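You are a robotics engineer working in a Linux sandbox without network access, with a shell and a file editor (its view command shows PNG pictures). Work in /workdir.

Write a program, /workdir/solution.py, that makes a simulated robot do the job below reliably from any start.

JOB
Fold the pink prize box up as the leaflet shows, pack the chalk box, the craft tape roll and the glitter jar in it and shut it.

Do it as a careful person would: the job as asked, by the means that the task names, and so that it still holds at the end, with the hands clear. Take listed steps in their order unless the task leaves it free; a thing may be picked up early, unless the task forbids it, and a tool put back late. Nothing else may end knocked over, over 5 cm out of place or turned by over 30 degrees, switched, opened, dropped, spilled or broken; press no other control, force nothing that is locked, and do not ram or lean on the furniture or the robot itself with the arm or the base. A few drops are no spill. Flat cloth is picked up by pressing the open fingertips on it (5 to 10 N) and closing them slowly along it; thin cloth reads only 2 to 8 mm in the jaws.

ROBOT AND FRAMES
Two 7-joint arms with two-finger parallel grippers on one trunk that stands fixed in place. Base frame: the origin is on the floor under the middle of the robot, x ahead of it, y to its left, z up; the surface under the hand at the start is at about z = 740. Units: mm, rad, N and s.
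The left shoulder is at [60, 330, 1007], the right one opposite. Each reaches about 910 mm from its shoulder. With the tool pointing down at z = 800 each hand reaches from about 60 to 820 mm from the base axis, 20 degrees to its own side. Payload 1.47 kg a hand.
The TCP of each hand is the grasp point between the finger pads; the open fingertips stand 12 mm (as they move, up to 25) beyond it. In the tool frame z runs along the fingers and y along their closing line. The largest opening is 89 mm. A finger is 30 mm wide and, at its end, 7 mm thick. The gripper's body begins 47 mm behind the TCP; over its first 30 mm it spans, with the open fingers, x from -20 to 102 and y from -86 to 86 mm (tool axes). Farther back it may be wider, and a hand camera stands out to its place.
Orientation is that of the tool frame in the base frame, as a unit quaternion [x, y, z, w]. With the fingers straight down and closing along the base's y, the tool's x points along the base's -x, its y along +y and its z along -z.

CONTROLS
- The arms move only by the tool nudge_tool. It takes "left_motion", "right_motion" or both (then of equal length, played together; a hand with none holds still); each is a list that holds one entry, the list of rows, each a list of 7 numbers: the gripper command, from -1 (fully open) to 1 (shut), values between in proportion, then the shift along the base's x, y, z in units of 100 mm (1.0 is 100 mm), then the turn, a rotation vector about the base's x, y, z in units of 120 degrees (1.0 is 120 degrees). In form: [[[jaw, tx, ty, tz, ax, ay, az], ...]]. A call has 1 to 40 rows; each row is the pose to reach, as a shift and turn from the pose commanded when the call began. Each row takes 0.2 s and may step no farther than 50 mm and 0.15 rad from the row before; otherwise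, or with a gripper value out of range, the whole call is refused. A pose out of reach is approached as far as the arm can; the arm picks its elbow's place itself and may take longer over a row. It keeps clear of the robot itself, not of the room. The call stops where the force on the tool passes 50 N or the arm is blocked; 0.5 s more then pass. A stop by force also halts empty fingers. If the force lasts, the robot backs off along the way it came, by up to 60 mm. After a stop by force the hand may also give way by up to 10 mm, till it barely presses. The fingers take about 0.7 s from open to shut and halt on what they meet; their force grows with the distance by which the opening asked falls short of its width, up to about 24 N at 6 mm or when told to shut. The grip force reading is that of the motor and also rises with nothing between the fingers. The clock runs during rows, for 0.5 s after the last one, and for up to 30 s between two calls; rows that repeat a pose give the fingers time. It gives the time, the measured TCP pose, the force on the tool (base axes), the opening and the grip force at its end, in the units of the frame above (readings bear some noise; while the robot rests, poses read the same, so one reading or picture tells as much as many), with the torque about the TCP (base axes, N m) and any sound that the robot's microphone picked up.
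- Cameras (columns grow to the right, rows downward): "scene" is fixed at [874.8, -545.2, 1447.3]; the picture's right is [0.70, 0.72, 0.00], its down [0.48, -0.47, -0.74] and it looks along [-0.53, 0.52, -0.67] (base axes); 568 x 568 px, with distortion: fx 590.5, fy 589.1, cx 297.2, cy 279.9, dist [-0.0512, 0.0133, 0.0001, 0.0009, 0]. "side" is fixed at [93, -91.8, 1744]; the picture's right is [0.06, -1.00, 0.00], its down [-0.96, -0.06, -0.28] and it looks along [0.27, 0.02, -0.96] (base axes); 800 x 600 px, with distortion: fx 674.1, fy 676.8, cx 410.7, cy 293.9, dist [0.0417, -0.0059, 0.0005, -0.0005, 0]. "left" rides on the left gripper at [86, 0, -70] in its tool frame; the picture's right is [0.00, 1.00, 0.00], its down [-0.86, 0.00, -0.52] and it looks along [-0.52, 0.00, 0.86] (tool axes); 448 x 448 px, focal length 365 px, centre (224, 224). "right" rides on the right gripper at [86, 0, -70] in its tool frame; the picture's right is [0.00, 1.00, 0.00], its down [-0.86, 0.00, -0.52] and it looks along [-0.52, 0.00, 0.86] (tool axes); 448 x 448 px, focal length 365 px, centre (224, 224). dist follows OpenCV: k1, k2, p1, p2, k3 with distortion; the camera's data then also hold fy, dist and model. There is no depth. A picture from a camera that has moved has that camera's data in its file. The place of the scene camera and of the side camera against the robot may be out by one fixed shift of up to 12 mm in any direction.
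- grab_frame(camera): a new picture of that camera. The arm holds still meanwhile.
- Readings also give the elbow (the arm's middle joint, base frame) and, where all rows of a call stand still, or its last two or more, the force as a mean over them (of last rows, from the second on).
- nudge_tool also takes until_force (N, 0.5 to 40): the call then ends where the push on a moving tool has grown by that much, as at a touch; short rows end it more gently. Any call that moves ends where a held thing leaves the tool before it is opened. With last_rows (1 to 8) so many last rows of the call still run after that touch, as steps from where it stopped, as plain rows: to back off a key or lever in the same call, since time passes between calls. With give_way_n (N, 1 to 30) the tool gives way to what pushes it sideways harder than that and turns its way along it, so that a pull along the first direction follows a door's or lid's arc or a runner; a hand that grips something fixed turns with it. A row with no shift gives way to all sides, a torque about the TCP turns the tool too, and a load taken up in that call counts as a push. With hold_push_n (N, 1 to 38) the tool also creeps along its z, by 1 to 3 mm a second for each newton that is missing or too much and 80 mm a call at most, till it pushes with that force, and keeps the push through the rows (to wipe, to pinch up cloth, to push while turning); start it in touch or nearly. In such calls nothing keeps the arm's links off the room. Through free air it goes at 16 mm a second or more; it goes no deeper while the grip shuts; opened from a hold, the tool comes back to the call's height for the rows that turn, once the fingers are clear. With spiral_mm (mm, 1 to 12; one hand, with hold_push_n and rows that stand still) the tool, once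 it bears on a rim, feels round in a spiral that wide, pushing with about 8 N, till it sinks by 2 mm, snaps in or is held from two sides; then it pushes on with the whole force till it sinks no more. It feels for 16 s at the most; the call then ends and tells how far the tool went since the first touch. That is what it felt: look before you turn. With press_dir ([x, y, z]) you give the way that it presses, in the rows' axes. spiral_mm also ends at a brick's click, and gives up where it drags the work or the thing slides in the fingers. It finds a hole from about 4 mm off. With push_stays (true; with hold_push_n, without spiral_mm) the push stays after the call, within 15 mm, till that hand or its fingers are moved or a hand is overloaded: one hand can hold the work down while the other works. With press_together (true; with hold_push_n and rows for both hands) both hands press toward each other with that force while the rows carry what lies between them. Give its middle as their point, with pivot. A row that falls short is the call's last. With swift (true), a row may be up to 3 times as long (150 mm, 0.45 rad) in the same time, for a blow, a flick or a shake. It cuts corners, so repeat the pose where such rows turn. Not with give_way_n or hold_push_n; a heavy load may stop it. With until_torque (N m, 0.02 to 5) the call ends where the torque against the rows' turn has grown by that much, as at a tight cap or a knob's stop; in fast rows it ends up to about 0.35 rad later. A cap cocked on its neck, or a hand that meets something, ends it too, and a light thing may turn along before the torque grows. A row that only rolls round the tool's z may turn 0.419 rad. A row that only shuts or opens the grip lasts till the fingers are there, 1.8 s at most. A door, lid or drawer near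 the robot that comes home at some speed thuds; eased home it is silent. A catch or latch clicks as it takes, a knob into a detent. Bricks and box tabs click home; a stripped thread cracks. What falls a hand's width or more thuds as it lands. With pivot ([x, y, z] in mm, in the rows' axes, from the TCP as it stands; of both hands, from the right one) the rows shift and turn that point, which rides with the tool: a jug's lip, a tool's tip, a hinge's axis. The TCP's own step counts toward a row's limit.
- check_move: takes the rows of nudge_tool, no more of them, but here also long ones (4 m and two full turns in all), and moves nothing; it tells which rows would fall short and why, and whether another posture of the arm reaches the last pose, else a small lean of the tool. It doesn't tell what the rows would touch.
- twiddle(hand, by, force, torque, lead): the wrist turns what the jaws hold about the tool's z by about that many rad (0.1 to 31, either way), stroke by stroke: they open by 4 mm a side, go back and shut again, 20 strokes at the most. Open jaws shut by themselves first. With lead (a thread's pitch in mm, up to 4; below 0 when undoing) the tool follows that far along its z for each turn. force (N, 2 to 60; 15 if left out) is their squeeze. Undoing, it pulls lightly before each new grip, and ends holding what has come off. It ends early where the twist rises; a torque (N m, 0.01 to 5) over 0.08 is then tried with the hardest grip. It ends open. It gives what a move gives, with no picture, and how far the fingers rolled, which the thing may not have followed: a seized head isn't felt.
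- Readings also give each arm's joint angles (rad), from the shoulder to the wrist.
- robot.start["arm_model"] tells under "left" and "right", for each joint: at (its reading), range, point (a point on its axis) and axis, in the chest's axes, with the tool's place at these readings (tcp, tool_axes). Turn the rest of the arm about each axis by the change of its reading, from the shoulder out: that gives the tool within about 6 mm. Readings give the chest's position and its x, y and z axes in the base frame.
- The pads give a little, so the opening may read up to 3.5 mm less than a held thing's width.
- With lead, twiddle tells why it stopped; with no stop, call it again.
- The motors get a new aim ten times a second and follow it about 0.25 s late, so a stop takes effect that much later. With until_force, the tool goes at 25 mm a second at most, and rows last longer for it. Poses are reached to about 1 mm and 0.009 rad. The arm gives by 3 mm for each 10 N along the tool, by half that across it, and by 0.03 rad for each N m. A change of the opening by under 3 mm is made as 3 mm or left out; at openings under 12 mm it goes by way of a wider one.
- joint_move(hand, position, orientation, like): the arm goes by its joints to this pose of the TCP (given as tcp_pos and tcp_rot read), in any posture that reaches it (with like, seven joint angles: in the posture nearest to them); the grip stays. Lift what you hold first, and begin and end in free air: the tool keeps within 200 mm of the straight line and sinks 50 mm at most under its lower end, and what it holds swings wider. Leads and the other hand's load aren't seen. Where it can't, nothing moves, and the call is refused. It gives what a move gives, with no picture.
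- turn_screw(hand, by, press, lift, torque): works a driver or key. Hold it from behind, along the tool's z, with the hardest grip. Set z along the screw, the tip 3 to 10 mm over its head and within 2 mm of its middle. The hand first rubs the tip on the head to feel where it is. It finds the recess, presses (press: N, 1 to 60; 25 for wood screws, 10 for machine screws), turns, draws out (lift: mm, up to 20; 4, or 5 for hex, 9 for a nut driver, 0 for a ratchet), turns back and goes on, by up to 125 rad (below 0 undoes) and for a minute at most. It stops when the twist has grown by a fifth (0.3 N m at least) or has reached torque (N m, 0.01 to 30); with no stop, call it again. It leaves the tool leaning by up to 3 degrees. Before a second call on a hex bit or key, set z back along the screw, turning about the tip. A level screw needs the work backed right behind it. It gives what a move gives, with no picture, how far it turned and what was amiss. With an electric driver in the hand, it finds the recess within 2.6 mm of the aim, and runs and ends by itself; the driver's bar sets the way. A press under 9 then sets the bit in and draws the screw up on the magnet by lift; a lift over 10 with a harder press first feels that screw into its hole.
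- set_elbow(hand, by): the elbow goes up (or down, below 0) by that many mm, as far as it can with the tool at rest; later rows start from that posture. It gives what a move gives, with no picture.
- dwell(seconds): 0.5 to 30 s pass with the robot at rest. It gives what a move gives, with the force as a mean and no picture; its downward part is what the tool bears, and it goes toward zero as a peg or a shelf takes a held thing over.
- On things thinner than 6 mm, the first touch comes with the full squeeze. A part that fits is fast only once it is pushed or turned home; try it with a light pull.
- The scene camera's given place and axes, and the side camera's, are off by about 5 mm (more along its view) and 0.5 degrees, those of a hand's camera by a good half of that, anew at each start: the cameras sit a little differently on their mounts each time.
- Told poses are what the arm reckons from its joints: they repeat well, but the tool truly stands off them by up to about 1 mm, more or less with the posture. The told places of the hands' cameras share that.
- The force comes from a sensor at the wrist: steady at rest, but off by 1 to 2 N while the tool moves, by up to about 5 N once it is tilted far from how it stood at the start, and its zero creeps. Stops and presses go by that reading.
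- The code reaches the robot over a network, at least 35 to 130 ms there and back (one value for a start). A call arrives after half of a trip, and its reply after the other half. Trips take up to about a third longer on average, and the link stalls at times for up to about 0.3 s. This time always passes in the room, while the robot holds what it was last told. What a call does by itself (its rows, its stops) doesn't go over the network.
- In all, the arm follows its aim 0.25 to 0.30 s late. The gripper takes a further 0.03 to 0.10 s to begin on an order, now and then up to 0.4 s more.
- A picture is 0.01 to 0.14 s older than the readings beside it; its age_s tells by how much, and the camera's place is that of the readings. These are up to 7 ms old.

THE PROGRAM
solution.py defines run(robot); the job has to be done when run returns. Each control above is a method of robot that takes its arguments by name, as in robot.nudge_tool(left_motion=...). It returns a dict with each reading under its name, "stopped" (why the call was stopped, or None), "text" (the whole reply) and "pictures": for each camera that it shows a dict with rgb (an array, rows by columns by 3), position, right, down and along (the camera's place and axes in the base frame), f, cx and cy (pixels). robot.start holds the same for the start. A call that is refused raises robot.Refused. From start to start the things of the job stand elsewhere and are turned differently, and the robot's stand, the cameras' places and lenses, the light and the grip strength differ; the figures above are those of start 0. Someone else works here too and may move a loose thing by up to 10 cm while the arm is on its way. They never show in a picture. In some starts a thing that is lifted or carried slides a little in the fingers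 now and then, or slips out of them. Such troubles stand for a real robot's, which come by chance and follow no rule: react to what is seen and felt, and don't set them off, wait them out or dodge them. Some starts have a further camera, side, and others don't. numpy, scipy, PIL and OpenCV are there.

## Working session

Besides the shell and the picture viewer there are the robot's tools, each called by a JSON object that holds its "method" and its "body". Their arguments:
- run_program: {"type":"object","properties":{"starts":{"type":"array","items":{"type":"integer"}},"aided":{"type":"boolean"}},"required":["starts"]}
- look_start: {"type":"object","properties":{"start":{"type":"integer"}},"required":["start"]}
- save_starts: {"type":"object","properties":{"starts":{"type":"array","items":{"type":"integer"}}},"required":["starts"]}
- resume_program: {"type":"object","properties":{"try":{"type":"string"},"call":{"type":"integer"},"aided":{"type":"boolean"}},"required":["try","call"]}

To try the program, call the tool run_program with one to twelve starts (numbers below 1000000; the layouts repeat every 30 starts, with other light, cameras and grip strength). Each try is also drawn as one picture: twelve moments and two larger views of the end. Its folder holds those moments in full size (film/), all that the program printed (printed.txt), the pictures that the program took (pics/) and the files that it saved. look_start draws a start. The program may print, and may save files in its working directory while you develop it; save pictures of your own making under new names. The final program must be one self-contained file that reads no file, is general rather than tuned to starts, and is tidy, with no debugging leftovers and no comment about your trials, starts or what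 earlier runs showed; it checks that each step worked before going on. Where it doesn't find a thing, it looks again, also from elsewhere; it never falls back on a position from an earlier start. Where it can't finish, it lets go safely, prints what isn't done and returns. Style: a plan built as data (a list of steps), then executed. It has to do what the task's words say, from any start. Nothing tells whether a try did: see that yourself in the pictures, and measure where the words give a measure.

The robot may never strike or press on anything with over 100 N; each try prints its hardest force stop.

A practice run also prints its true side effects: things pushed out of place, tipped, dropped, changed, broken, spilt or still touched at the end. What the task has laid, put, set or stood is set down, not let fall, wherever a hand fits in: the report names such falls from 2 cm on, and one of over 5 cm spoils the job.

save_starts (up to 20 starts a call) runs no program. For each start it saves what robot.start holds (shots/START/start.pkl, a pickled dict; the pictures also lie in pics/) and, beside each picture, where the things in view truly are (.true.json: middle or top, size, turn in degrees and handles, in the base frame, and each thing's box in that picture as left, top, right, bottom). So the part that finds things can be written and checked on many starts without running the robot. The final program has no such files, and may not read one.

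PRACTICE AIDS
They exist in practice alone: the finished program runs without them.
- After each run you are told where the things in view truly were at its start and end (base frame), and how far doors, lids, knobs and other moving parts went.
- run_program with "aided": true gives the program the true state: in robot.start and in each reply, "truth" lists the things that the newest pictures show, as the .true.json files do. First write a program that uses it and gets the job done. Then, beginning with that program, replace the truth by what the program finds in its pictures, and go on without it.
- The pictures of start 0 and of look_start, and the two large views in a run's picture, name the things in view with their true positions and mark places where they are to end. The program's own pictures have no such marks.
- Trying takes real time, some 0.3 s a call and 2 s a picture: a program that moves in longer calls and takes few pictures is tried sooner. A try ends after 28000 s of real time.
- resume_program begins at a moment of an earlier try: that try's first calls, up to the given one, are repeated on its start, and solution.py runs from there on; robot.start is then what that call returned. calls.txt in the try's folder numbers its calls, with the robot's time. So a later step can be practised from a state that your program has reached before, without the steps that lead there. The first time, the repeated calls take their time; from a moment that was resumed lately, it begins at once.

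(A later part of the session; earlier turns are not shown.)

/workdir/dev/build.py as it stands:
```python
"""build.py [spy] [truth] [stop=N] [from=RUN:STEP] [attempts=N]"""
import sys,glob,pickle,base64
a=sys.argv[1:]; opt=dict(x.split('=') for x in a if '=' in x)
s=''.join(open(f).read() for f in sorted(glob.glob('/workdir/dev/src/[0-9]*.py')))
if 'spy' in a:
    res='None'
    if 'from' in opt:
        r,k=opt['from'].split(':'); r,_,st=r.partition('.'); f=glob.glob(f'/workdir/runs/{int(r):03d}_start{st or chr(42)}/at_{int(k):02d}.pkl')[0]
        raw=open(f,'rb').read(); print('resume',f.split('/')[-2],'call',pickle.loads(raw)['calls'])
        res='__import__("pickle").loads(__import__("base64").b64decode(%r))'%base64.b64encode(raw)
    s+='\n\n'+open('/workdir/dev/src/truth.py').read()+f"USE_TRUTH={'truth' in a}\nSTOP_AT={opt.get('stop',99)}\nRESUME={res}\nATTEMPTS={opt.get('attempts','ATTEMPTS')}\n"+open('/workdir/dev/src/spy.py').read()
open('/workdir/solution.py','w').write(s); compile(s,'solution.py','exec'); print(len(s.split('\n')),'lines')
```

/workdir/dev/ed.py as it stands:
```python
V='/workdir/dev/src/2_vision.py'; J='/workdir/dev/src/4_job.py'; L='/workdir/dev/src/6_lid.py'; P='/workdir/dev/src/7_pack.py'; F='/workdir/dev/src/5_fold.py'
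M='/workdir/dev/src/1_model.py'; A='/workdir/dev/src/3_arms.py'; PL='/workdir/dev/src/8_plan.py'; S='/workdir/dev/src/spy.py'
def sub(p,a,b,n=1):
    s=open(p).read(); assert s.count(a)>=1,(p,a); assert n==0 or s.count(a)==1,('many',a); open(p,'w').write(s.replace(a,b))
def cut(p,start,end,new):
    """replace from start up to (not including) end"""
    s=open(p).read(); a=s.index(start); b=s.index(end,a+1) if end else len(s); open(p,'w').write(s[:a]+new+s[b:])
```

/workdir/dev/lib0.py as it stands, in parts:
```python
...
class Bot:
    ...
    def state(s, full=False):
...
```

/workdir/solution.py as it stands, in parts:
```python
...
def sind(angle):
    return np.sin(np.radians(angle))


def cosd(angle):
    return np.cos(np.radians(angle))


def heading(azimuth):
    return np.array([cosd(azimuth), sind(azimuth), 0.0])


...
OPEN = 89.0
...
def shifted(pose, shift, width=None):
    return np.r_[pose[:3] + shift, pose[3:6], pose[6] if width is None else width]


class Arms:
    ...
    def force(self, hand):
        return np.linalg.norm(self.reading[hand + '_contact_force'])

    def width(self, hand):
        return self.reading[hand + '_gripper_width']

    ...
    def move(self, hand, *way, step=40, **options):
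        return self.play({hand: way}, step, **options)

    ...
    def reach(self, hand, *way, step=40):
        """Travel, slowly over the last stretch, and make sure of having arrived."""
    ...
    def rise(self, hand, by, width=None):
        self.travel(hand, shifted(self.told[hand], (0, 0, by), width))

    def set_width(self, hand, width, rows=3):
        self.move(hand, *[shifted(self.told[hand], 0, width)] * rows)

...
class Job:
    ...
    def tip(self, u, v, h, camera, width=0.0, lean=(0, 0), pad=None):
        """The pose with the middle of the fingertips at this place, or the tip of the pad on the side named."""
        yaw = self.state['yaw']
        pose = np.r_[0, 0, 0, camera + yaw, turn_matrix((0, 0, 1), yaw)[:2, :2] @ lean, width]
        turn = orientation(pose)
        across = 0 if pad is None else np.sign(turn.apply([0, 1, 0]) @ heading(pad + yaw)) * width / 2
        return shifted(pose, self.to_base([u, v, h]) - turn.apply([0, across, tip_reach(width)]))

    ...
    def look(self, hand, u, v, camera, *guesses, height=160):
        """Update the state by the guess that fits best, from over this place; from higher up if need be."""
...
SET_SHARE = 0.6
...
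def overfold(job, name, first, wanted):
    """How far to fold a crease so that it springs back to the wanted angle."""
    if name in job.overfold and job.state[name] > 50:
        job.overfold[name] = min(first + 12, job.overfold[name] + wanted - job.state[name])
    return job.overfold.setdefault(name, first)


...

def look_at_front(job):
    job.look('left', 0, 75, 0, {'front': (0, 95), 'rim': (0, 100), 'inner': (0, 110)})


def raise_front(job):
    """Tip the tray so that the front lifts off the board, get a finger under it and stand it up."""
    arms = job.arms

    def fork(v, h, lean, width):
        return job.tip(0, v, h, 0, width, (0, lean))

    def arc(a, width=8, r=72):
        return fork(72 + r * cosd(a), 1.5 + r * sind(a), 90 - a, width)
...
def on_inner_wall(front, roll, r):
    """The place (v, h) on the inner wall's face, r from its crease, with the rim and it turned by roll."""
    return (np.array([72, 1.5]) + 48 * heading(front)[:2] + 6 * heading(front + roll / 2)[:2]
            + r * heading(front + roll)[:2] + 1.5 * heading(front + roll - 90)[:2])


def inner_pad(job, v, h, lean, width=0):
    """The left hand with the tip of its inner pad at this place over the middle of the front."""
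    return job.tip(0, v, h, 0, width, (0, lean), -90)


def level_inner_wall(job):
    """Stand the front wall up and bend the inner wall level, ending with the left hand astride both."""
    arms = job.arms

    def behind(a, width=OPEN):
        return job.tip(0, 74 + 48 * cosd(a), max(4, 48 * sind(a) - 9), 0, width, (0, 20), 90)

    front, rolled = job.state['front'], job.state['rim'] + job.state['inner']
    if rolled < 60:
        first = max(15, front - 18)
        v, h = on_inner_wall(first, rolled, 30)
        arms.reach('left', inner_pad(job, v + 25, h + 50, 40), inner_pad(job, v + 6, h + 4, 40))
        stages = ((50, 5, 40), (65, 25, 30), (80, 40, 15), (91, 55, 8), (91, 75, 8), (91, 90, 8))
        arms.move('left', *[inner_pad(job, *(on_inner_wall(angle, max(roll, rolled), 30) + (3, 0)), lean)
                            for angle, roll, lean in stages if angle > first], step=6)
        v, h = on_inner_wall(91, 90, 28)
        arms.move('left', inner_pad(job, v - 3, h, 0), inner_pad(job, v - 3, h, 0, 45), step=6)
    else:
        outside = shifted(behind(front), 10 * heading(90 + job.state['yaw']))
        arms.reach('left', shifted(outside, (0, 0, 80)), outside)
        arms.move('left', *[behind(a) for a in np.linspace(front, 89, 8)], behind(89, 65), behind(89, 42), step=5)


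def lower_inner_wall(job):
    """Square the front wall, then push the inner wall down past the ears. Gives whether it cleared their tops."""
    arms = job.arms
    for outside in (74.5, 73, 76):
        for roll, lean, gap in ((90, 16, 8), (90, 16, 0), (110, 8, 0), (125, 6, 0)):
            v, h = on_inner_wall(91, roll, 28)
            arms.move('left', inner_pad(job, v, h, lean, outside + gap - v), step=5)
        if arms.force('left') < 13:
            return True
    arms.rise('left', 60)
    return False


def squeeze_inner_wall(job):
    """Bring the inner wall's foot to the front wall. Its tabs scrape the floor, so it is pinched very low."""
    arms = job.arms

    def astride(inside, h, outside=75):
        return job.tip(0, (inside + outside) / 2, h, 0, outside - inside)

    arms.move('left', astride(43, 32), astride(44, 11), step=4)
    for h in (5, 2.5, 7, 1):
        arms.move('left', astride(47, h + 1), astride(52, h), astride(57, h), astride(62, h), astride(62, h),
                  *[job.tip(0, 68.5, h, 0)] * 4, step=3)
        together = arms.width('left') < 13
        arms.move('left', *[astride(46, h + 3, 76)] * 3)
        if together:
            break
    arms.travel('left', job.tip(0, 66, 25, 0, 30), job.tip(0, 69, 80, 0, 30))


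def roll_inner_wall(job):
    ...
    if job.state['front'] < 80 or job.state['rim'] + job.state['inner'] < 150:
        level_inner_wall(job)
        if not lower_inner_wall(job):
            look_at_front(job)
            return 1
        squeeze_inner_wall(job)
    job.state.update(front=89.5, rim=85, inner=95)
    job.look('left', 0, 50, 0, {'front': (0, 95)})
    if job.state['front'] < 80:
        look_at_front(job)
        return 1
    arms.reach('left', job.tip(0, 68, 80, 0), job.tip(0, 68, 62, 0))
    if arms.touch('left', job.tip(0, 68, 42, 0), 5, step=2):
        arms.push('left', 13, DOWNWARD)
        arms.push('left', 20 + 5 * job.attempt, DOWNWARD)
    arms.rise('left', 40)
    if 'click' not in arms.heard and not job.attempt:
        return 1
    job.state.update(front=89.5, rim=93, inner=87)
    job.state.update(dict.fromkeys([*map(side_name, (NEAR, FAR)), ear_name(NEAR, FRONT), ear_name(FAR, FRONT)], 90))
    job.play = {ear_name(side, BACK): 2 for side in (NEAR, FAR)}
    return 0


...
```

```bash
cd /workdir; python3 dev/build.py spy attempts=4 from=44.36:8 stop=10; python3 - <<'E'
s=open('/workdir/solution.py').read()
s=s.replace("        if arms.force('left') < 13:\n            return True","        if arms.force('left') < 13 and job.attempt:\n            return True")
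s=s.replace("if 'click' not in arms.heard and not job.attempt:","if job.attempt == 1:")
open('/workdir/solution.py','w').write(s)
E
```

```text
resume 044_start36 call 165
1608 lines
```

{"method": "resume_program", "body": {"try": "044_start36", "call": 165, "aided": true}}

```text
start 36: the program ran to its end; ended at 499 s after 81 calls; force stops 0; side effects: none; picture: runs/045_start36/film.png
truly, at the start (base frame, mm): pink prize box middle [410.0, -93.0, 749.0], turned -180.0 degrees; chalk box middle [462.0, 210.0, 758.0], turned 153.0 degrees; pink prize box inside top [410.0, -95.0, 751.0], turned -180.0 degrees; craft tape roll middle [275.0, 74.0, 758.0], turned -143.0 degrees; glitter jar middle [571.0, 183.0, 760.0], turned -80.0 degrees; pink prize box back wall middle [410.0, -189.0, 749.0], turned to -0.0 degrees (shut 90.0, open 0.0); pink prize box left back ear middle [521.0, -188.0, 749.0], turned to 0.0 degrees (shut 90.0, open 0.0); project board middle [410.0, -105.0, 744.0], turned -90.0 degrees; pink prize box lid middle [410.0, -279.0, 749.0], turned to 0.0 degrees (shut 90.0, open 0.0); pink prize box inner wall middle [410.0, 57.0, 749.0], turned to 0.0 degrees (shut 90.0, open 0.0); pink prize box right back ear middle [300.0, -188.0, 749.0], turned to 0.0 degrees (shut 90.0, open 0.0); pink prize box left side middle [521.0, -93.0, 749.0], turned to 0.0 degrees (shut 90.0, open 0.0); pink prize box left lid wing middle [510.0, -282.0, 749.0], turned to 0.0 degrees (shut 90.0, open 0.0); pink prize box wall top middle [410.0, 30.0, 749.0], turned to -0.0 degrees (shut 90.0, open 0.0); pink prize box right side middle [299.0, -93.0, 749.0], turned to 0.0 degrees (shut 90.0, open 0.0); pink prize box right lid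 wing middle [310.0, -282.0, 749.0], turned to 0.0 degrees (shut 90.0, open 0.0)
truly, at the end (base frame, mm): pink prize box middle [449.0, -79.0, 749.0], turned -177.0 degrees; chalk box middle [464.0, 209.0, 758.0], turned 153.0 degrees; pink prize box inside top [449.0, -81.0, 751.0], turned -177.0 degrees; craft tape roll middle [277.0, 73.0, 758.0], turned -143.0 degrees; glitter jar middle [573.0, 182.0, 760.0], turned -81.0 degrees; pink prize box wall top middle [445.0, -11.0, 797.0], turned to 91.5 degrees (shut 90.0, open 0.0); pink prize box inner wall middle [445.0, -15.0, 774.0], turned to 87.6 degrees (shut 90.0, open 0.0); pink prize box front wall middle [445.0, -8.0, 774.0], turned to 89.4 degrees (shut 90.0, open 0.0); pink prize box right front ear middle [388.0, -15.0, 774.0], turned to 89.6 degrees (shut 90.0, open 0.0); pink prize box left front ear middle [502.0, -8.0, 774.0], turned to 89.6 degrees (shut 90.0, open 0.0); pink prize box right side middle [363.0, -85.0, 774.0], turned to 89.8 degrees (shut 90.0, open 0.0); pink prize box left side middle [535.0, -74.0, 774.0], turned to 90.0 degrees (shut 90.0, open 0.0); project board middle [412.0, -106.0, 744.0], turned -90.0 degrees; pink prize box right back ear middle [394.0, -152.0, 774.0], turned to 87.6 degrees (shut 90.0, open 0.0); pink prize box left back ear middle [512.0, -145.0, 773.0], turned to 88.1 degrees (shut 90.0, open 0.0); pink prize box back wall middle [455.0, -175.0, 752.0], turned to 5.1 degrees (shut 90.0, open 0.0)
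truly, parts that move: pink prize box back wall turns from 90 (shut) to 0 (open) degrees: -0 at the start, -0.3 to 23.7 on the way, 5.1 at the end; pink prize box left back ear turns from 90 (shut) to 0 (open) degrees: 0 at the start, -54.8 to 149.4 on the way, 88.1 at the end; pink prize box lid turns from 90 (shut) to 0 (open) degrees: 0 at the start, -0.9 to 0.1 on the way, -0.9 at the end; pink prize box inner wall turns from 90 (shut) to 0 (open) degrees: 0 at the start, 0 to 109.7 on the way, 87.6 at the end; pink prize box right back ear turns from 90 (shut) to 0 (open) degrees: 0 at the start, -27.6 to 148 on the way, 87.6 at the end; pink prize box left side turns from 90 (shut) to 0 (open) degrees: 0 at the start, 0 to 153.6 on the way, 90 at the end; pink prize box left lid wing turns from 90 (shut) to 0 (open) degrees: 0 at the start, 0 to 0.1 on the way, 0.1 at the end; pink prize box wall top turns from 90 (shut) to 0 (open) degrees: -0 at the start, -0 to 97.6 on the way, 91.5 at the end
roll the inner wall over and lock it: the box does not look as it should
```

```bash
cd /workdir; cut -c1-170 runs/045_start36/log.txt
```

```text
== 8 roll the inner wall over and lock it try 0 call 165 t=353
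#166 roll_inne:1067 level_inn:1015 l(-0.1,151.4,47.3) F(1,0,-1) w0 g23 | bF=88 bN=88 SF=90 SN=90 F=48 T=1 I=1 fF=89 fN=88 ~=420,-98,1.0 ch=464,209,758,t0 cr=277,73,758,t0
#167 roll_inne:1067 level_inn:1017 l(0.7,39.9,57.3) F(-0,2,4) w0 g22 | F=91 T=66 I=12 fF=91 fN=92 ~=421,-101,0.0
#168 roll_inne:1067 level_inn:1020 l(-0.2,56.6,57.1) F(-0,-1,3) w45 | F=86 T=77 I=10 fF=89 fN=89 ~=421,-99,0.5
#169 roll_inne:1068 lower_inn:1033 l(-0.4,59.6,50.7) F(0,-0,2) w45 | F=82 T=80 I=9 ~=420,-98,1.0
#170 roll_inne:1068 lower_inn:1033 l(-0.6,56.2,50.4) F(-1,0,1) w36 | F=88 T=77 I=8 fF=90 fN=90 ~=420,-99,1.0
#171 roll_inne:1068 lower_inn:1033 l(-0.1,56.0,43.5) F(-1,-1,3) w36 | T=92 I=9 ~=420,-98,1.0
#172 roll_inne:1068 lower_inn:1033 l(0.4,57.1,38.9) F(-2,0,6) w33 | T=97 I=14
#173 roll_inne:1068 lower_inn:1033 l(0.1,59.4,49.1) F(0,1,1) w42 | T=79 I=6
#174 roll_inne:1068 lower_inn:1033 l(-0.1,56.0,49.9) F(0,1,0) w35 | ~=420,-99,1.0
#175 roll_inne:1068 lower_inn:1033 l(0.3,56.4,42.9) F(-0,1,3) w33 | F=91 T=93
#176 roll_inne:1068 lower_inn:1033 l(0.1,56.4,39.1) F(-1,0,6) w31 | T=98 I=11 ~=420,-98,1.0
#177 roll_inne:1068 lower_inn:1033 l(-0.3,60.3,49.3) F(1,1,1) w45 | F=88 T=79 I=5 ~=420,-99,1.0
#178 roll_inne:1068 lower_inn:1033 l(-0.2,57.1,50.0) F(0,1,1) w37 | F=87 T=80
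#179 roll_inne:1068 lower_inn:1033 l(0.0,57.9,42.6) F(0,-0,2) w37 | T=96 I=7 fF=89 fN=89 ~=420,-98,1.0
#180 roll_inne:1068 lower_inn:1033 l(0.1,57.8,38.4) F(-3,0,7) w32 | T=98 I=14 fF=90 fN=90
#181 lower_inn:1036 rise:583 l(0.3,59.6,95.5) F(0,0,-0) w32 | F=52 T=55 I=1 fF=89 fN=89
   -> miss 1.0
== 8 roll the inner wall over and lock it try 1 call 181 t=380
#182 _spy_look:1566 look:671 l(0.2,60.4,159.8) F(0,-0,-0) w88 | fN=88
   look#183 err(-0.1,0.9,0.3) a0.78 bF=91/88 F=70/52 I=36/1
#184 roll_inne:1067 level_inn:1023 l(-0.4,58.9,50.7) F(0,1,-1) w88 | F=51
#185 roll_inne:1067 level_inn:1024 l(-0.0,57.5,45.8) F(1,4,-0) w53 g24 | B=-1 F=71 T=71 I=4 fN=89 rock=1 ~=420,-99,1.0
#186 roll_inne:1068 lower_inn:1033 l(0.5,59.6,48.0) F(1,1,-2) w53 g23 | B=0 SN=91 T=73 I=5 ~=421,-97,1.0
#187 roll_inne:1068 lower_inn:1033 l(0.5,57.9,49.4) F(1,3,-6) w53 g24 | B=-1 F=72 T=72 rock=2
#188 roll_inne:1068 lower_inn:1033 l(-0.1,56.1,43.5) F(-1,-1,-3) w53 g22 | B=0 SN=90 F=76 T=75 rock=1 ~=420,-97,1.0
#189 roll_inne:1068 lower_inn:1033 l(0.7,58.4,38.8) F(-1,0,3) w53 g23 | F=74 T=80 I=6 rock=0 ~=420,-98,1.0
#190 roll_inne:1072 squeeze_i:1047 l(0.5,57.4,25.1) F(-7,4,20) w54 g26 | F=75 T=95 I=9
#191 roll_inne:1072 squeeze_i:1049 l(0.5,57.2,21.3) F(-4,-8,19) w54 g25 | T=91 I=17
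#192 roll_inne:1072 squeeze_i:1052 l(0.7,57.5,21.0) F(-4,1,16) w53 g25 | T=90 I=19
#193 roll_inne:1072 squeeze_i:1049 l(-0.3,61.3,7.9) F(-1,-10,3) w48 g23 | F=79 T=47 I=81 ~=419,-94,1.5
#194 roll_inne:1072 squeeze_i:1052 l(-0.6,59.9,7.7) F(-2,-1,1) w46 g24 | F=80 T=39 I=90 ~=419,-96,1.5
#195 roll_inne:1072 squeeze_i:1049 l(-1.2,62.9,8.7) F(-2,-8,-1) w46 g22 | T=33 I=95 ~=419,-93,2.0
#196 roll_inne:1072 squeeze_i:1052 l(-0.4,60.0,10.2) F(-1,-2,-4) w46 g22 | B=-1 T=32 I=96 rock=1 ~=420,-95,1.5
#197 roll_inne:1072 squeeze_i:1049 l(0.1,61.3,7.7) F(-3,-9,5) w44 g25 | B=0 T=26 I=103 rock=0 ~=420,-94,1.5
#198 roll_inne:1072 squeeze_i:1052 l(0.1,59.7,7.5) F(-3,-1,2) w44 g23 | F=81 T=24 I=105 ~=420,-96,1.5
#199 roll_inne:1072 squeeze_i:1055 l(-2.4,64.2,75.5) F(0,-12,-15) w43 g23 | SN=92 wN=3 F=62 T=15 I=107 fF=88 rock=24 ~=421,-74,3.0 ch=465,209,758,t0
#200 _spy_look:1566 look:671 l(2.3,63.9,164.9) F(0,0,0) w88 | SN=88 wN=1 F=53 T=35 I=61 rock=22 ~=425,-74,2.5 ch=464,209,758,t0
#202 _spy_look:1566 look:671 l(0.2,60.3,209.9) F(0,-0,-0) w88 | rock=21 ~=425,-76,2.5
   look failed
   look#203 err(-5.1,-21.5,-1.2) a0.01 bF=91/88 F=70/52 T=57/35 I=36/60
!! roll the inner wall over and lock it: the box does not look as it should
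#204 stand_cle:734 rise:583 l(0.4,60.3,209.6) F(-0,-0,0) w88 | rock=19 ~=424,-78,2.0
#205 let_go:713 set_width:586 r(-82.4,-21.0,32.3) F(0,0,-0) w32 | B=5 SN=87 lid=-1 F=51 I=60 rock=0 ~=423,-83,2.5
#206 let_go:715 rise:583 r(-87.4,-25.6,108.8) F(0,-0,-0) w32 | 
#207 stand_cle:734 rise:583 r(-87.4,-25.6,127.5) F(0,0,-0) w32 | 
#208 stand_cle:736 park:725 l(77.1,263.7,219.8) F(0,-0,-0) w50 | 
#209 stand_cle:736 park:725 r(75.6,-355.7,219.7) F(0,-0,0) w50 | ~=423,-83,2.0
#210 refit:742 l(0.4,130.0,220.2) F(0,-0,-0) w88 | ~=423,-83,2.5
#212 refit:742 r(-0.6,-199.3,219.6) F(-0,-0,-0) w89 | 
== 8 roll the inner wall over and lock it try 2 call 213 t=441
#214 _spy_look:1566 look:671 l(0.2,59.9,160.3) F(0,-0,0) w88 | 
   look#215 err(-0.3,0.1,0.4) a0.71 F=47/51 T=57/35 I=36/60 fN=93/88
#216 roll_inne:1064 pinch_sid:944 r(-86.0,-27.6,23.7) F(0,0,-0) w36 | 
#217 roll_inne:1064 pinch_sid:945 r(-86.1,-27.7,23.8) F(0,0,-0) w3 g25 | SN=90 fN=88
#218 roll_inne:1067 level_inn:1023 l(-0.1,73.9,41.3) F(0,0,0) w88 | ~=424,-83,2.5
#219 roll_inne:1067 level_inn:1024 l(0.0,55.6,45.7) F(1,1,-1) w42 | F=85 T=40 fF=89 fN=89
#220 roll_inne:1068 lower_inn:1033 l(-0.5,59.7,48.4) F(0,1,-1) w42 | F=79 T=44
#221 roll_inne:1068 lower_inn:1033 l(-0.1,56.5,49.6) F(-0,2,-1) w36 | B=4 F=87 fF=90 fN=90 rock=1 ~=423,-83,2.0
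#222 roll_inne:1068 lower_inn:1033 l(0.4,57.1,42.1) F(0,2,1) w35 | B=5 T=49 I=63 fF=89 fN=89 rock=0 ~=423,-83,2.5
#223 roll_inne:1068 lower_inn:1033 l(0.2,58.7,35.8) F(0,1,2) w32 | T=57 I=69
#224 roll_inne:1072 squeeze_i:1047 l(0.3,59.4,11.9) F(-0,-1,2) w32 | T=70 I=83 fF=90
#225 roll_inne:1072 squeeze_i:1049 l(0.1,68.7,5.2) F(-0,1,3) w9 g17 | F=90 T=71 I=110 fN=90 ~=423,-82,3.0
#226 roll_inne:1072 squeeze_i:1052 l(0.3,61.4,8.2) F(-0,-0,0) w30 | I=108
#227 roll_inne:1072 squeeze_i:1055 l(0.1,68.9,79.9) F(-0,0,0) w30 | I=107
#228 _spy_look:1566 look:671 l(-0.5,60.4,159.9) F(-0,0,-0) w89 | T=72
   look#229 err(0.1,-0.9,0.2) a0.84 B=0/5 F=88/90 T=80/72 I=100/107 fN=94/90
#230 roll_inne:1076 l(0.6,68.1,62.1) F(0,-0,0) w0 g19 | 
#231 roll_inne:1077 touch:590 l(0.4,67.8,51.5) F(-0,1,2) w0 g18 | T=80 I=99 heard: click, click
#232 roll_inne:1078 push:594 l(0.4,66.5,51.0) F(-4,4,13) w0 g22 | F=91
#233 roll_inne:1079 push:594 l(0.5,66.2,49.6) F(-10,8,30) w0 g23 | T=93 I=86 fF=91 fN=91 ~=423,-83,3.0
#234 roll_inne:1080 rise:583 l(-0.6,68.8,72.6) F(-0,0,-0) w0 g19 | F=89 fF=90 fN=90 ~=423,-82,3.0
   -> miss 0.0
== 9 bring the tray within reach of both hands try 0 call 234 t=481
#235 let_go:713 set_width:586 r(-86.8,-27.0,23.8) F(0,0,-0) w32 | 
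#236 let_go:715 rise:583 r(-86.7,-27.3,108.8) F(0,0,-0) w32 | 
#237 draw_tray:1113 park:725 r(64.3,-359.8,219.1) F(0,-0,-0) w49 | 
#238 _spy_look:1566 look:671 l(1.2,49.1,160.8) F(0,0,0) w89 | 
   look#239 err(0.1,0.5,0.3) a0.84 B=0/5
#240 draw_tray:1124 pinch_fro:1096 l(-0.2,69.5,21.7) F(-0,0,0) w36 | 
#241 draw_tray:1124 pinch_fro:1097 l(-0.3,68.5,21.9) F(0,0,1) w10 g28 | F=90 I=88 ~=423,-81,3.0
#242 draw_tray:1125 l(25.6,69.2,22.3) F(-0,-0,0) w10 g28 | ~=449,-79,3.0
#243 let_go:713 set_width:586 l(0.1,68.2,22.2) F(-0,0,0) w32 | F=89 T=92 ~=449,-79,3.5
#244 let_go:715 rise:583 l(-0.4,68.7,107.1) F(0,0,0) w32 | 
#245 _spy_look:1566 look:671 l(-0.0,50.1,159.8) F(-0,-0,0) w89 | 
   look#246 err(-0.1,0.6,0.4) a0.81 B=0/5
   -> miss 0.0
END  246 calls 9 pics
```

```bash
cd /workdir/dev; python3 - <<'E'
from ed import *
cut(F,'def look_at_front','def raise_front','''def look_at_front(job):
    """Unless the tabs hold them, the front wall, the rim and the inner wall all spring back."""
    loose = {name: SET_SHARE * job.overfold.get(name, 0) for name in ('rim', 'inner')}
    job.look('left', 0, 60, 0, {'front': (0, 75), **loose}, {'front': (80, 95), 'rim': 80, 'inner': 100})


''')
sub(F,'''        stages = ((50, 5, 40)''','''        job.overfold.update(rim=88, inner=10)
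        stages = ((50, 5, 40)''')
sub(F,'''        if arms.force('left') < 13:
            return True
    arms.rise('left', 60)
''','''        if arms.force('left') < 13 and arms.width('left') < 40:
            return True
    arms.set_width('left', 60)
    arms.rise('left', 60)
''')
sub(F,'''    for h in (5, 2.5, 7, 1):
''','''    job.overfold.update(rim=95, inner=75)
    for h in (5, 2.5, 7, 1):
''')
E
cd ..; python3 dev/build.py spy attempts=4 from=44.36:8 stop=9; python3 - <<'E'
s=open('/workdir/solution.py').read()
s=s.replace("arms.width('left') < 40:","arms.width('left') < 40 and job.attempt:")
s=s.replace("    for h in (5, 2.5, 7, 1):","    for h in (5, 2.5, 7, 1) if job.attempt > 1 else ():")
s=s.replace("if 'click' not in arms.heard and not job.attempt:","if job.attempt == 2:")
open('/workdir/solution.py','w').write(s)
E
```

```text
resume 044_start36 call 165
1611 lines
```

{"method": "resume_program", "body": {"try": "044_start36", "call": 165, "aided": true}}

```text
start 36: the program ran to its end; ended at 463 s after 70 calls; force stops 0; side effects: prize right side is still touched; picture: runs/046_start36/film.png
truly, at the start (base frame, mm): pink prize box middle [410.0, -93.0, 749.0], turned -180.0 degrees; chalk box middle [462.0, 210.0, 758.0], turned 153.0 degrees; pink prize box inside top [410.0, -95.0, 751.0], turned -180.0 degrees; craft tape roll middle [275.0, 74.0, 758.0], turned -143.0 degrees; glitter jar middle [571.0, 183.0, 760.0], turned -80.0 degrees; pink prize box back wall middle [410.0, -189.0, 749.0], turned to -0.0 degrees (shut 90.0, open 0.0); pink prize box left back ear middle [521.0, -188.0, 749.0], turned to 0.0 degrees (shut 90.0, open 0.0); project board middle [410.0, -105.0, 744.0], turned -90.0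 degrees; pink prize box lid middle [410.0, -279.0, 749.0], turned to 0.0 degrees (shut 90.0, open 0.0); pink prize box inner wall middle [410.0, 57.0, 749.0], turned to 0.0 degrees (shut 90.0, open 0.0); pink prize box right back ear middle [300.0, -188.0, 749.0], turned to 0.0 degrees (shut 90.0, open 0.0); pink prize box left side middle [521.0, -93.0, 749.0], turned to 0.0 degrees (shut 90.0, open 0.0); pink prize box left lid wing middle [510.0, -282.0, 749.0], turned to 0.0 degrees (shut 90.0, open 0.0); pink prize box wall top middle [410.0, 30.0, 749.0], turned to -0.0 degrees (shut 90.0, open 0.0); pink prize box right side middle [299.0, -93.0, 749.0], turned to 0.0 degrees (shut 90.0, open 0.0); pink prize box right lid wing middle [310.0, -282.0, 749.0], turned to 0.0 degrees (shut 90.0, open 0.0)
truly, at the end (base frame, mm): pink prize box middle [420.0, -98.0, 750.0], turned -179.0 degrees; chalk box middle [465.0, 209.0, 758.0], turned 153.0 degrees; pink prize box inside top [420.0, -100.0, 751.0], turned -179.0 degrees; craft tape roll middle [277.0, 73.0, 758.0], turned -143.0 degrees; glitter jar middle [574.0, 182.0, 760.0], turned -81.0 degrees; pink prize box right side middle [333.0, -100.0, 774.0], turned to 89.8 degrees (shut 90.0, open 0.0); pink prize box wall top middle [419.0, -30.0, 798.0], turned to 90.7 degrees (shut 90.0, open 0.0); pink prize box right back ear middle [361.0, -169.0, 774.0], turned to 87.8 degrees (shut 90.0, open 0.0); pink prize box front wall middle [418.0, -27.0, 774.0], turned to 89.4 degrees (shut 90.0, open 0.0); pink prize box inner wall middle [419.0, -34.0, 774.0], turned to 88.5 degrees (shut 90.0, open 0.0); pink prize box left front ear middle [476.0, -29.0, 773.0], turned to 89.6 degrees (shut 90.0,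 open 0.0); pink prize box right front ear middle [361.0, -31.0, 774.0], turned to 89.6 degrees (shut 90.0, open 0.0); project board middle [412.0, -106.0, 744.0], turned -90.0 degrees; pink prize box back wall middle [421.0, -194.0, 750.0], turned to -0.1 degrees (shut 90.0, open 0.0); pink prize box left side middle [506.0, -97.0, 774.0], turned to 90.1 degrees (shut 90.0, open 0.0); pink prize box left back ear middle [480.0, -166.0, 773.0], turned to 88.3 degrees (shut 90.0, open 0.0)
truly, parts that move: pink prize box back wall turns from 90 (shut) to 0 (open) degrees: -0 at the start, -0.1 to 0.5 on the way, -0.1 at the end; pink prize box left back ear turns from 90 (shut) to 0 (open) degrees: 0 at the start, 0 to 88.3 on the way, 88.3 at the end; pink prize box lid turns from 90 (shut) to 0 (open) degrees: 0 at the start, 0 to 0 on the way, 0 at the end; pink prize box inner wall turns from 90 (shut) to 0 (open) degrees: 0 at the start, 0 to 108.2 on the way, 88.5 at the end; pink prize box right back ear turns from 90 (shut) to 0 (open) degrees: 0 at the start, 0 to 87.8 on the way, 87.8 at the end; pink prize box left side turns from 90 (shut) to 0 (open) degrees: 0 at the start, 0 to 90.2 on the way, 90.1 at the end; pink prize box left lid wing turns from 90 (shut) to 0 (open) degrees: 0 at the start, 0 to 0 on the way, 0 at the end; pink prize box wall top turns from 90 (shut) to 0 (open) degrees: -0 at the start, -0 to 98.2 on the way, 90.7 at the end
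```

```bash
cd /workdir; cut -c1-150 runs/046_start36/log.txt | tail -n +16
```

```text
#180 roll_inne:1071 lower_inn:1034 l(0.1,58.0,38.3) F(-2,-1,6) w35 | F=87 T=98 I=14
#181 lower_inn:1037 set_width:586 l(0.3,58.3,42.0) F(-0,-0,1) w60 | F=90 T=91 I=6 ~=420,-98,1.0
#182 lower_inn:1038 rise:583 l(-0.4,59.8,99.0) F(0,0,-0) w60 | F=52 T=55 I=1 fF=89 fN=89
   -> miss 1.0
== 8 roll the inner wall over and lock it try 1 call 182 t=381
#183 _spy_look:1569 look:671 l(-0.3,60.2,160.1) F(-0,-0,-1) w89 | fN=88
   look#184 err(-0.4,-0.8,0.3) a0.84 bF=91/88 F=50/52 I=6/1
#185 roll_inne:1070 level_inn:1015 l(0.9,121.9,66.3) F(1,0,-1) w0 g22 | 
#186 roll_inne:1070 level_inn:1018 l(-0.0,39.9,55.2) F(0,0,2) w0 g22 | F=80 T=88 I=5 fN=89
#187 roll_inne:1070 level_inn:1021 l(-0.2,58.7,55.5) F(-1,-1,2) w45 | F=75 T=92 I=6
#188 roll_inne:1071 lower_inn:1034 l(-0.2,60.8,48.6) F(0,1,1) w44 | F=90 T=79 I=4 fF=90 fN=90
#189 roll_inne:1071 lower_inn:1034 l(-0.1,56.5,50.3) F(-0,1,1) w36 | F=88 I=5 ~=420,-99,1.0
#190 roll_inne:1071 lower_inn:1034 l(0.2,56.3,43.1) F(-0,0,3) w33 | F=90 T=93 I=6
#191 roll_inne:1071 lower_inn:1034 l(0.4,57.3,38.2) F(-1,0,5) w33 | F=91 T=98 I=11 ~=420,-98,1.0
#192 roll_inne:1075 squeeze_i:1049 l(1.8,57.8,14.4) F(1,-1,5) w31 | I=48
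#193 roll_inne:1075 squeeze_i:1058 l(-0.2,70.0,79.6) F(-0,0,-1) w30 | F=52 T=57 I=23 fF=89 fN=89 stopped in row 3 (left hand): the held thing left 
#194 roll_inne:1075 squeeze_i:1058 l(-0.9,69.1,79.4) F(-0,-0,-0) w30 | 
#195 _spy_look:1569 look:671 l(0.2,60.2,160.0) F(0,0,0) w88 | wN=1 fN=88
   look#196 err(0.0,0.3,0.2) a0.74 bF=91/88 F=53/52 I=45/23
   -> miss 1.0
== 8 roll the inner wall over and lock it try 2 call 196 t=402
#197 _spy_look:1569 look:671 l(0.1,60.4,159.9) F(0,0,0) w88 | 
   look#198 err(-0.1,0.7,0.3) a0.71 bF=91/88 F=53/52 I=45/23
#199 roll_inne:1070 level_inn:1024 l(-0.3,70.7,44.0) F(0,0,-0) w88 | 
#200 roll_inne:1070 level_inn:1025 l(0.6,57.4,45.7) F(2,4,0) w53 g23 | B=-1 SN=91 F=71 T=58 I=43 fN=89 rock=1 ~=420,-100,0.5
#201 roll_inne:1071 lower_inn:1034 l(0.5,60.4,48.7) F(2,2,-3) w52 g27 | B=-2 F=70 T=59 I=46 rock=2 ~=420,-97,1.0
#202 roll_inne:1071 lower_inn:1034 l(1.1,57.9,49.6) F(2,4,-6) w52 g27 | F=72 T=58 ~=421,-98,1.0
#203 roll_inne:1071 lower_inn:1034 l(0.5,56.5,43.7) F(1,1,-2) w52 g26 | B=-1 F=77 I=50 rock=1 ~=420,-97,1.0
#204 roll_inne:1071 lower_inn:1034 l(0.3,59.0,38.4) F(1,1,0) w51 g24 | B=0 SN=90 F=73 T=59 I=56 rock=0 ~=420,-99,1.0
#205 roll_inne:1071 lower_inn:1034 l(0.1,59.9,48.0) F(2,2,-5) w52 g25 | B=-1 SN=91 F=71 T=50 rock=2 ~=420,-97,1.0
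#206 roll_inne:1071 lower_inn:1034 l(0.3,57.4,49.4) F(2,4,-6) w52 g24 | SN=92 F=73 T=49 ~=420,-98,1.0
#207 roll_inne:1071 lower_inn:1034 l(0.4,55.8,43.5) F(1,1,-2) w51 g24 | SN=91 F=77 T=50 I=59 rock=1
#208 roll_inne:1071 lower_inn:1034 l(0.9,58.5,38.6) F(0,3,3) w50 g26 | B=0 SN=90 F=74 T=46 I=69 rock=0 ~=420,-99,1.0
#209 roll_inne:1071 lower_inn:1034 l(0.6,61.2,47.9) F(1,1,-4) w51 g15 | B=-1 SN=91 F=70 I=61 rock=2 ~=420,-97,1.0
#210 roll_inne:1071 lower_inn:1034 l(0.8,59.1,48.8) F(1,4,-5) w50 g26 | B=-2 F=72 T=40 I=67 ~=420,-98,1.0
#211 roll_inne:1071 lower_inn:1034 l(1.0,57.7,43.0) F(0,2,-2) w50 g24 | B=-1 F=76 I=72 rock=1
#212 roll_inne:1071 lower_inn:1034 l(0.9,59.1,38.6) F(1,2,2) w49 g22 | B=0 SN=90 F=74 I=77 rock=0 ~=420,-99,1.0
#213 lower_inn:1037 set_width:586 l(0.9,59.4,38.5) F(0,1,-0) w60 | F=68 T=51 I=39 ~=420,-98,1.0
#214 lower_inn:1038 rise:583 l(-0.0,59.1,98.6) F(0,0,0) w60 | F=52
   -> miss 1.0
== 8 roll the inner wall over and lock it try 3 call 214 t=427
#215 _spy_look:1569 look:671 l(0.3,59.5,159.8) F(0,-0,-0) w89 | 
   look#216 err(0.3,1.4,0.3) a0.77 bF=91/88 F=55/52 T=57/51 I=45/39
#217 roll_inne:1070 level_inn:1024 l(0.3,70.0,45.3) F(0,0,-0) w89 | fN=88
#218 roll_inne:1070 level_inn:1025 l(0.2,54.9,46.1) F(0,1,0) w42 | F=84 T=58 fN=89 ~=420,-99,1.0
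#219 roll_inne:1071 lower_inn:1034 l(0.3,59.6,48.7) F(-0,1,-1) w42 | F=77 T=62 I=41
#220 roll_inne:1071 lower_inn:1034 l(-0.3,55.5,49.6) F(0,2,-1) w34 | B=-1 F=87 T=57 I=39 fN=90 rock=1 ~=420,-99,0.5
#221 roll_inne:1071 lower_inn:1034 l(0.7,55.8,43.8) F(-1,1,2) w34 | B=0 T=66 I=42 fF=90 fN=89 rock=0
#222 roll_inne:1071 lower_inn:1034 l(0.8,57.8,36.0) F(1,1,1) w32 | F=86 T=76 I=48 fF=89 ~=420,-99,1.0
#223 roll_inne:1075 squeeze_i:1049 l(-0.1,58.8,12.5) F(0,-1,2) w32 | F=88 T=90 I=61 fF=90 fN=90 ~=419,-98,1.0
#224 roll_inne:1075 squeeze_i:1052 l(0.4,64.5,9.3) F(-2,-2,7) w16 g19 | F=89 T=75 I=95 ~=419,-97,1.0
#225 roll_inne:1075 squeeze_i:1055 l(-0.2,59.4,8.6) F(-1,-2,-0) w31 | F=88 T=76 I=78 ~=420,-97,1.0
#226 roll_inne:1075 squeeze_i:1052 l(0.5,67.4,3.7) F(-1,-0,4) w9 g24 | F=90 T=72 I=108 ~=420,-98,1.0
#227 roll_inne:1075 squeeze_i:1055 l(0.1,60.7,5.8) F(0,0,0) w30 | T=79 I=100
#228 roll_inne:1075 squeeze_i:1058 l(0.6,68.1,79.7) F(0,0,0) w30 | T=80
#229 _spy_look:1569 look:671 l(-0.7,60.3,159.2) F(0,0,-0) w89 | I=99
   look#230 err(0.3,3.3,0.4) a0.87 bF=91/88 F=93/90 fF=87/90 fN=86/90
#231 roll_inne:1079 l(0.7,67.8,61.9) F(0,0,-0) w0 g22 | 
#232 roll_inne:1080 touch:590 l(0.4,67.6,51.2) F(-0,1,2) w0 g22 | T=81 heard: click, click
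#233 roll_inne:1081 push:594 l(0.2,66.7,50.4) F(-4,4,13) w0 g23 | F=91 ch=465,209,758,t0
#234 roll_inne:1082 push:594 l(0.4,66.2,49.7) F(-12,10,35) w0 g22 | T=91 I=89 fF=91 fN=91 gl=574,182,760,t0
#235 roll_inne:1083 rise:583 l(0.2,68.2,70.4) F(-0,0,-0) w0 g22 | F=89 fF=90 fN=90
   -> miss 0.0
END  235 calls 5 pics
```

```bash
cd /workdir/dev; python3 - <<'E'
from ed import *
cut(F,'def level_inner_wall','def lower_inner_wall','''def level_inner_wall(job):
    """Stand the front wall up and bend the inner wall level, ending with the left hand astride both."""
    arms, first = job.arms, max(15, job.state['front'] - 18)
    v, h = on_inner_wall(first, 0, 30)
    arms.reach('left', inner_pad(job, v + 25, h + 50, 40), inner_pad(job, v + 6, h + 4, 40))
    stages = ((50, 5, 40), (65, 25, 30), (80, 40, 15), (91, 55, 8), (91, 75, 8), (91, 90, 8))
    arms.move('left', *[inner_pad(job, *(on_inner_wall(front, roll, 30) + (3, 0)), lean)
                        for front, roll, lean in stages if front > first], step=6)
    job.overfold.update(rim=88, inner=10)
    v, h = on_inner_wall(91, 90, 28)
    arms.move('left', inner_pad(job, v - 3, h, 0), inner_pad(job, v - 3, h, 0, 45), step=6)


def straddle_curled_wall(job):
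    """Stand the front wall up from outside when the inner wall is bent already, and reach over both."""
    def behind(a, width=OPEN):
        return job.tip(0, 74 + 48 * cosd(a), max(10, 48 * sind(a) - 9), 0, width, (0, 50), 90)

    front = job.state['front']
    outside = shifted(behind(front), 10 * heading(90 + job.state['yaw']))
    job.arms.reach('left', shifted(outside, (0, 0, 80)), outside)
    job.arms.move('left', *[behind(a) for a in np.linspace(front, 89, 8)], behind(89, 66), behind(89, 46), step=5)


''')
sub(F,'''    if job.state['front'] < 80:
        level_inner_wall(job)
        if not lower_inner_wall(job):
''','''    if job.state['front'] < 80:
        (straddle_curled_wall if 'rim' in job.overfold else level_inner_wall)(job)
        if not lower_inner_wall(job):
''')
E
cd ..; python3 dev/build.py spy attempts=4 from=44.36:8 stop=9; python3 - <<'E'
s=open('/workdir/solution.py').read()
s=s.replace("arms.width('left') < 40:","arms.width('left') < 40 and job.attempt:")
s=s.replace("    for h in (5, 2.5, 7, 1):","    for h in (5, 2.5, 7, 1) if job.attempt > 1 else ():")
s=s.replace("if 'click' not in arms.heard and not job.attempt:","if job.attempt == 2:")
open('/workdir/solution.py','w').write(s)
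E
```

```text
resume 044_start36 call 165
1611 lines
```

{"method": "resume_program", "body": {"try": "044_start36", "call": 165, "aided": true}}

```text
start 36: the program ran to its end; ended at 411 s after 35 calls; force stops 0; side effects: prize inner is still touched; prize right side is still touched; picture: runs/047_start36/film.png
truly, at the start (base frame, mm): pink prize box middle [410.0, -93.0, 749.0], turned -180.0 degrees; chalk box middle [462.0, 210.0, 758.0], turned 153.0 degrees; pink prize box inside top [410.0, -95.0, 751.0], turned -180.0 degrees; craft tape roll middle [275.0, 74.0, 758.0], turned -143.0 degrees; glitter jar middle [571.0, 183.0, 760.0], turned -80.0 degrees; pink prize box back wall middle [410.0, -189.0, 749.0], turned to -0.0 degrees (shut 90.0, open 0.0); pink prize box left back ear middle [521.0, -188.0, 749.0], turned to 0.0 degrees (shut 90.0, open 0.0); project board middle [410.0, -105.0, 744.0], turned -90.0 degrees; pink prize box lid middle [410.0, -279.0, 749.0], turned to 0.0 degrees (shut 90.0, open 0.0); pink prize box inner wall middle [410.0, 57.0, 749.0], turned to 0.0 degrees (shut 90.0, open 0.0); pink prize box right back ear middle [300.0, -188.0, 749.0], turned to 0.0 degrees (shut 90.0, open 0.0); pink prize box left side middle [521.0, -93.0, 749.0], turned to 0.0 degrees (shut 90.0, open 0.0); pink prize box left lid wing middle [510.0, -282.0, 749.0], turned to 0.0 degrees (shut 90.0, open 0.0); pink prize box wall top middle [410.0, 30.0, 749.0], turned to -0.0 degrees (shut 90.0, open 0.0); pink prize box right side middle [299.0, -93.0, 749.0], turned to 0.0 degrees (shut 90.0, open 0.0); pink prize box right lid wing middle [310.0, -282.0, 749.0], turned to 0.0 degrees (shut 90.0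, open 0.0)
truly, at the end (base frame, mm): pink prize box middle [420.0, -99.0, 750.0], turned -179.0 degrees; chalk box middle [464.0, 209.0, 758.0], turned 153.0 degrees; pink prize box inside top [420.0, -100.0, 751.0], turned -179.0 degrees; craft tape roll middle [277.0, 73.0, 758.0], turned -143.0 degrees; glitter jar middle [573.0, 182.0, 760.0], turned -81.0 degrees; pink prize box right side middle [333.0, -100.0, 774.0], turned to 89.9 degrees (shut 90.0, open 0.0); pink prize box inner wall middle [418.0, -19.0, 809.0], turned to 23.5 degrees (shut 90.0, open 0.0); pink prize box right back ear middle [361.0, -169.0, 774.0], turned to 87.8 degrees (shut 90.0, open 0.0); pink prize box wall top middle [418.0, 1.0, 791.0], turned to 63.3 degrees (shut 90.0, open 0.0); pink prize box front wall middle [418.0, -12.0, 769.0], turned to 52.6 degrees (shut 90.0, open 0.0); pink prize box right front ear middle [361.0, -31.0, 774.0], turned to 88.5 degrees (shut 90.0, open 0.0); pink prize box left front ear middle [475.0, -29.0, 773.0], turned to 89.4 degrees (shut 90.0, open 0.0); project board middle [412.0, -106.0, 744.0], turned -90.0 degrees; pink prize box back wall middle [421.0, -194.0, 750.0], turned to -0.0 degrees (shut 90.0, open 0.0); pink prize box left side middle [506.0, -97.0, 774.0], turned to 90.1 degrees (shut 90.0, open 0.0); pink prize box left back ear middle [480.0, -167.0, 773.0], turned to 88.3 degrees (shut 90.0, open 0.0)
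truly, parts that move: pink prize box back wall turns from 90 (shut) to 0 (open) degrees: -0 at the start, -0.1 to -0 on the way, -0 at the end; pink prize box left back ear turns from 90 (shut) to 0 (open) degrees: 0 at the start, 0 to 88.3 on the way, 88.3 at the end; pink prize box lid turns from 90 (shut) to 0 (open) degrees: 0 at the start, 0 to 0 on the way, 0 at the end; pink prize box inner wall turns from 90 (shut) to 0 (open) degrees: 0 at the start, 0 to 49.1 on the way, 23.5 at the end; pink prize box right back ear turns from 90 (shut) to 0 (open) degrees: 0 at the start, 0 to 87.8 on the way, 87.8 at the end; pink prize box left side turns from 90 (shut) to 0 (open) degrees: 0 at the start, 0 to 90.1 on the way, 90.1 at the end; pink prize box left lid wing turns from 90 (shut) to 0 (open) degrees: 0 at the start, 0 to 0 on the way, 0 at the end; pink prize box wall top turns from 90 (shut) to 0 (open) degrees: -0 at the start, -0 to 98.3 on the way, 63.3 at the end
```

```bash
cd /workdir; cut -c1-150 runs/047_start36/log.txt | tail -n +19
```

```text
#183 lower_inn:1038 rise:583 l(-0.6,60.0,97.3) F(0,-0,-0) w60 | F=52 T=56 I=2 fF=89 fN=89
   -> miss 1.0
== 8 roll the inner wall over and lock it try 1 call 183 t=384
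#184 _spy_look:1569 look:671 l(0.6,60.2,160.2) F(0,0,-0) w89 | 
   look#185 err(0.1,-0.2,0.3) a0.88 bF=91/88 F=52/52 T=53/56 I=6/2
#186 roll_inne:1070 straddle_:1024 l(0.8,84.2,63.0) F(1,0,-1) w89 | fN=88
#187 roll_inne:1070 straddle_:1025 l(0.3,60.6,57.1) F(1,2,0) w46 | F=84 fN=89 ~=420,-99,1.0
#188 roll_inne:1071 lower_inn:1034 l(0.3,60.0,49.3) F(0,0,2) w43 | F=82 T=86 I=5
#189 roll_inne:1071 lower_inn:1034 l(0.2,56.0,50.0) F(0,1,0) w34 | F=89 T=79 fF=90 fN=90
#190 roll_inne:1071 lower_inn:1034 l(-0.2,56.3,43.5) F(-1,-0,3) w34 | F=90 T=93 I=6 ~=420,-98,1.0
#191 roll_inne:1071 lower_inn:1034 l(0.1,57.2,38.1) F(-1,0,5) w34 | T=98 I=12
#192 roll_inne:1075 squeeze_i:1049 l(1.3,57.6,14.0) F(0,-1,4) w31 | I=49
#193 roll_inne:1075 squeeze_i:1058 l(0.3,69.7,80.0) F(-0,-0,-0) w31 | F=52 T=57 I=22 fF=89 fN=89
#194 _spy_look:1569 look:671 l(-0.5,60.6,160.2) F(0,0,-0) w88 | fN=88
   look#195 err(-0.2,-1.5,0.7) a0.79 bF=91/88 bN=91/88 F=95/52 T=80/57 I=100/22
#196 roll_inne:1079 l(0.1,67.0,62.2) F(0,-0,1) w0 g23 | F=51 T=76 I=28
#197 roll_inne:1080 touch:590 l(0.4,66.9,51.7) F(0,0,2) w0 g23 | F=50 T=86 I=32 fN=89
#198 roll_inne:1081 push:594 l(0.6,65.9,50.8) F(-3,1,14) w0 g23 | F=51 fF=91 fN=91
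#199 roll_inne:1082 push:594 l(0.5,65.1,50.4) F(-7,5,25) w0 g22 | F=53 T=82 I=36 fF=98 fN=99
#200 roll_inne:1083 rise:583 l(0.2,67.9,76.0) F(0,0,0) w0 g23 | T=63 I=24 fF=89 fN=89
   -> miss 0.0
END  200 calls 2 pics
```

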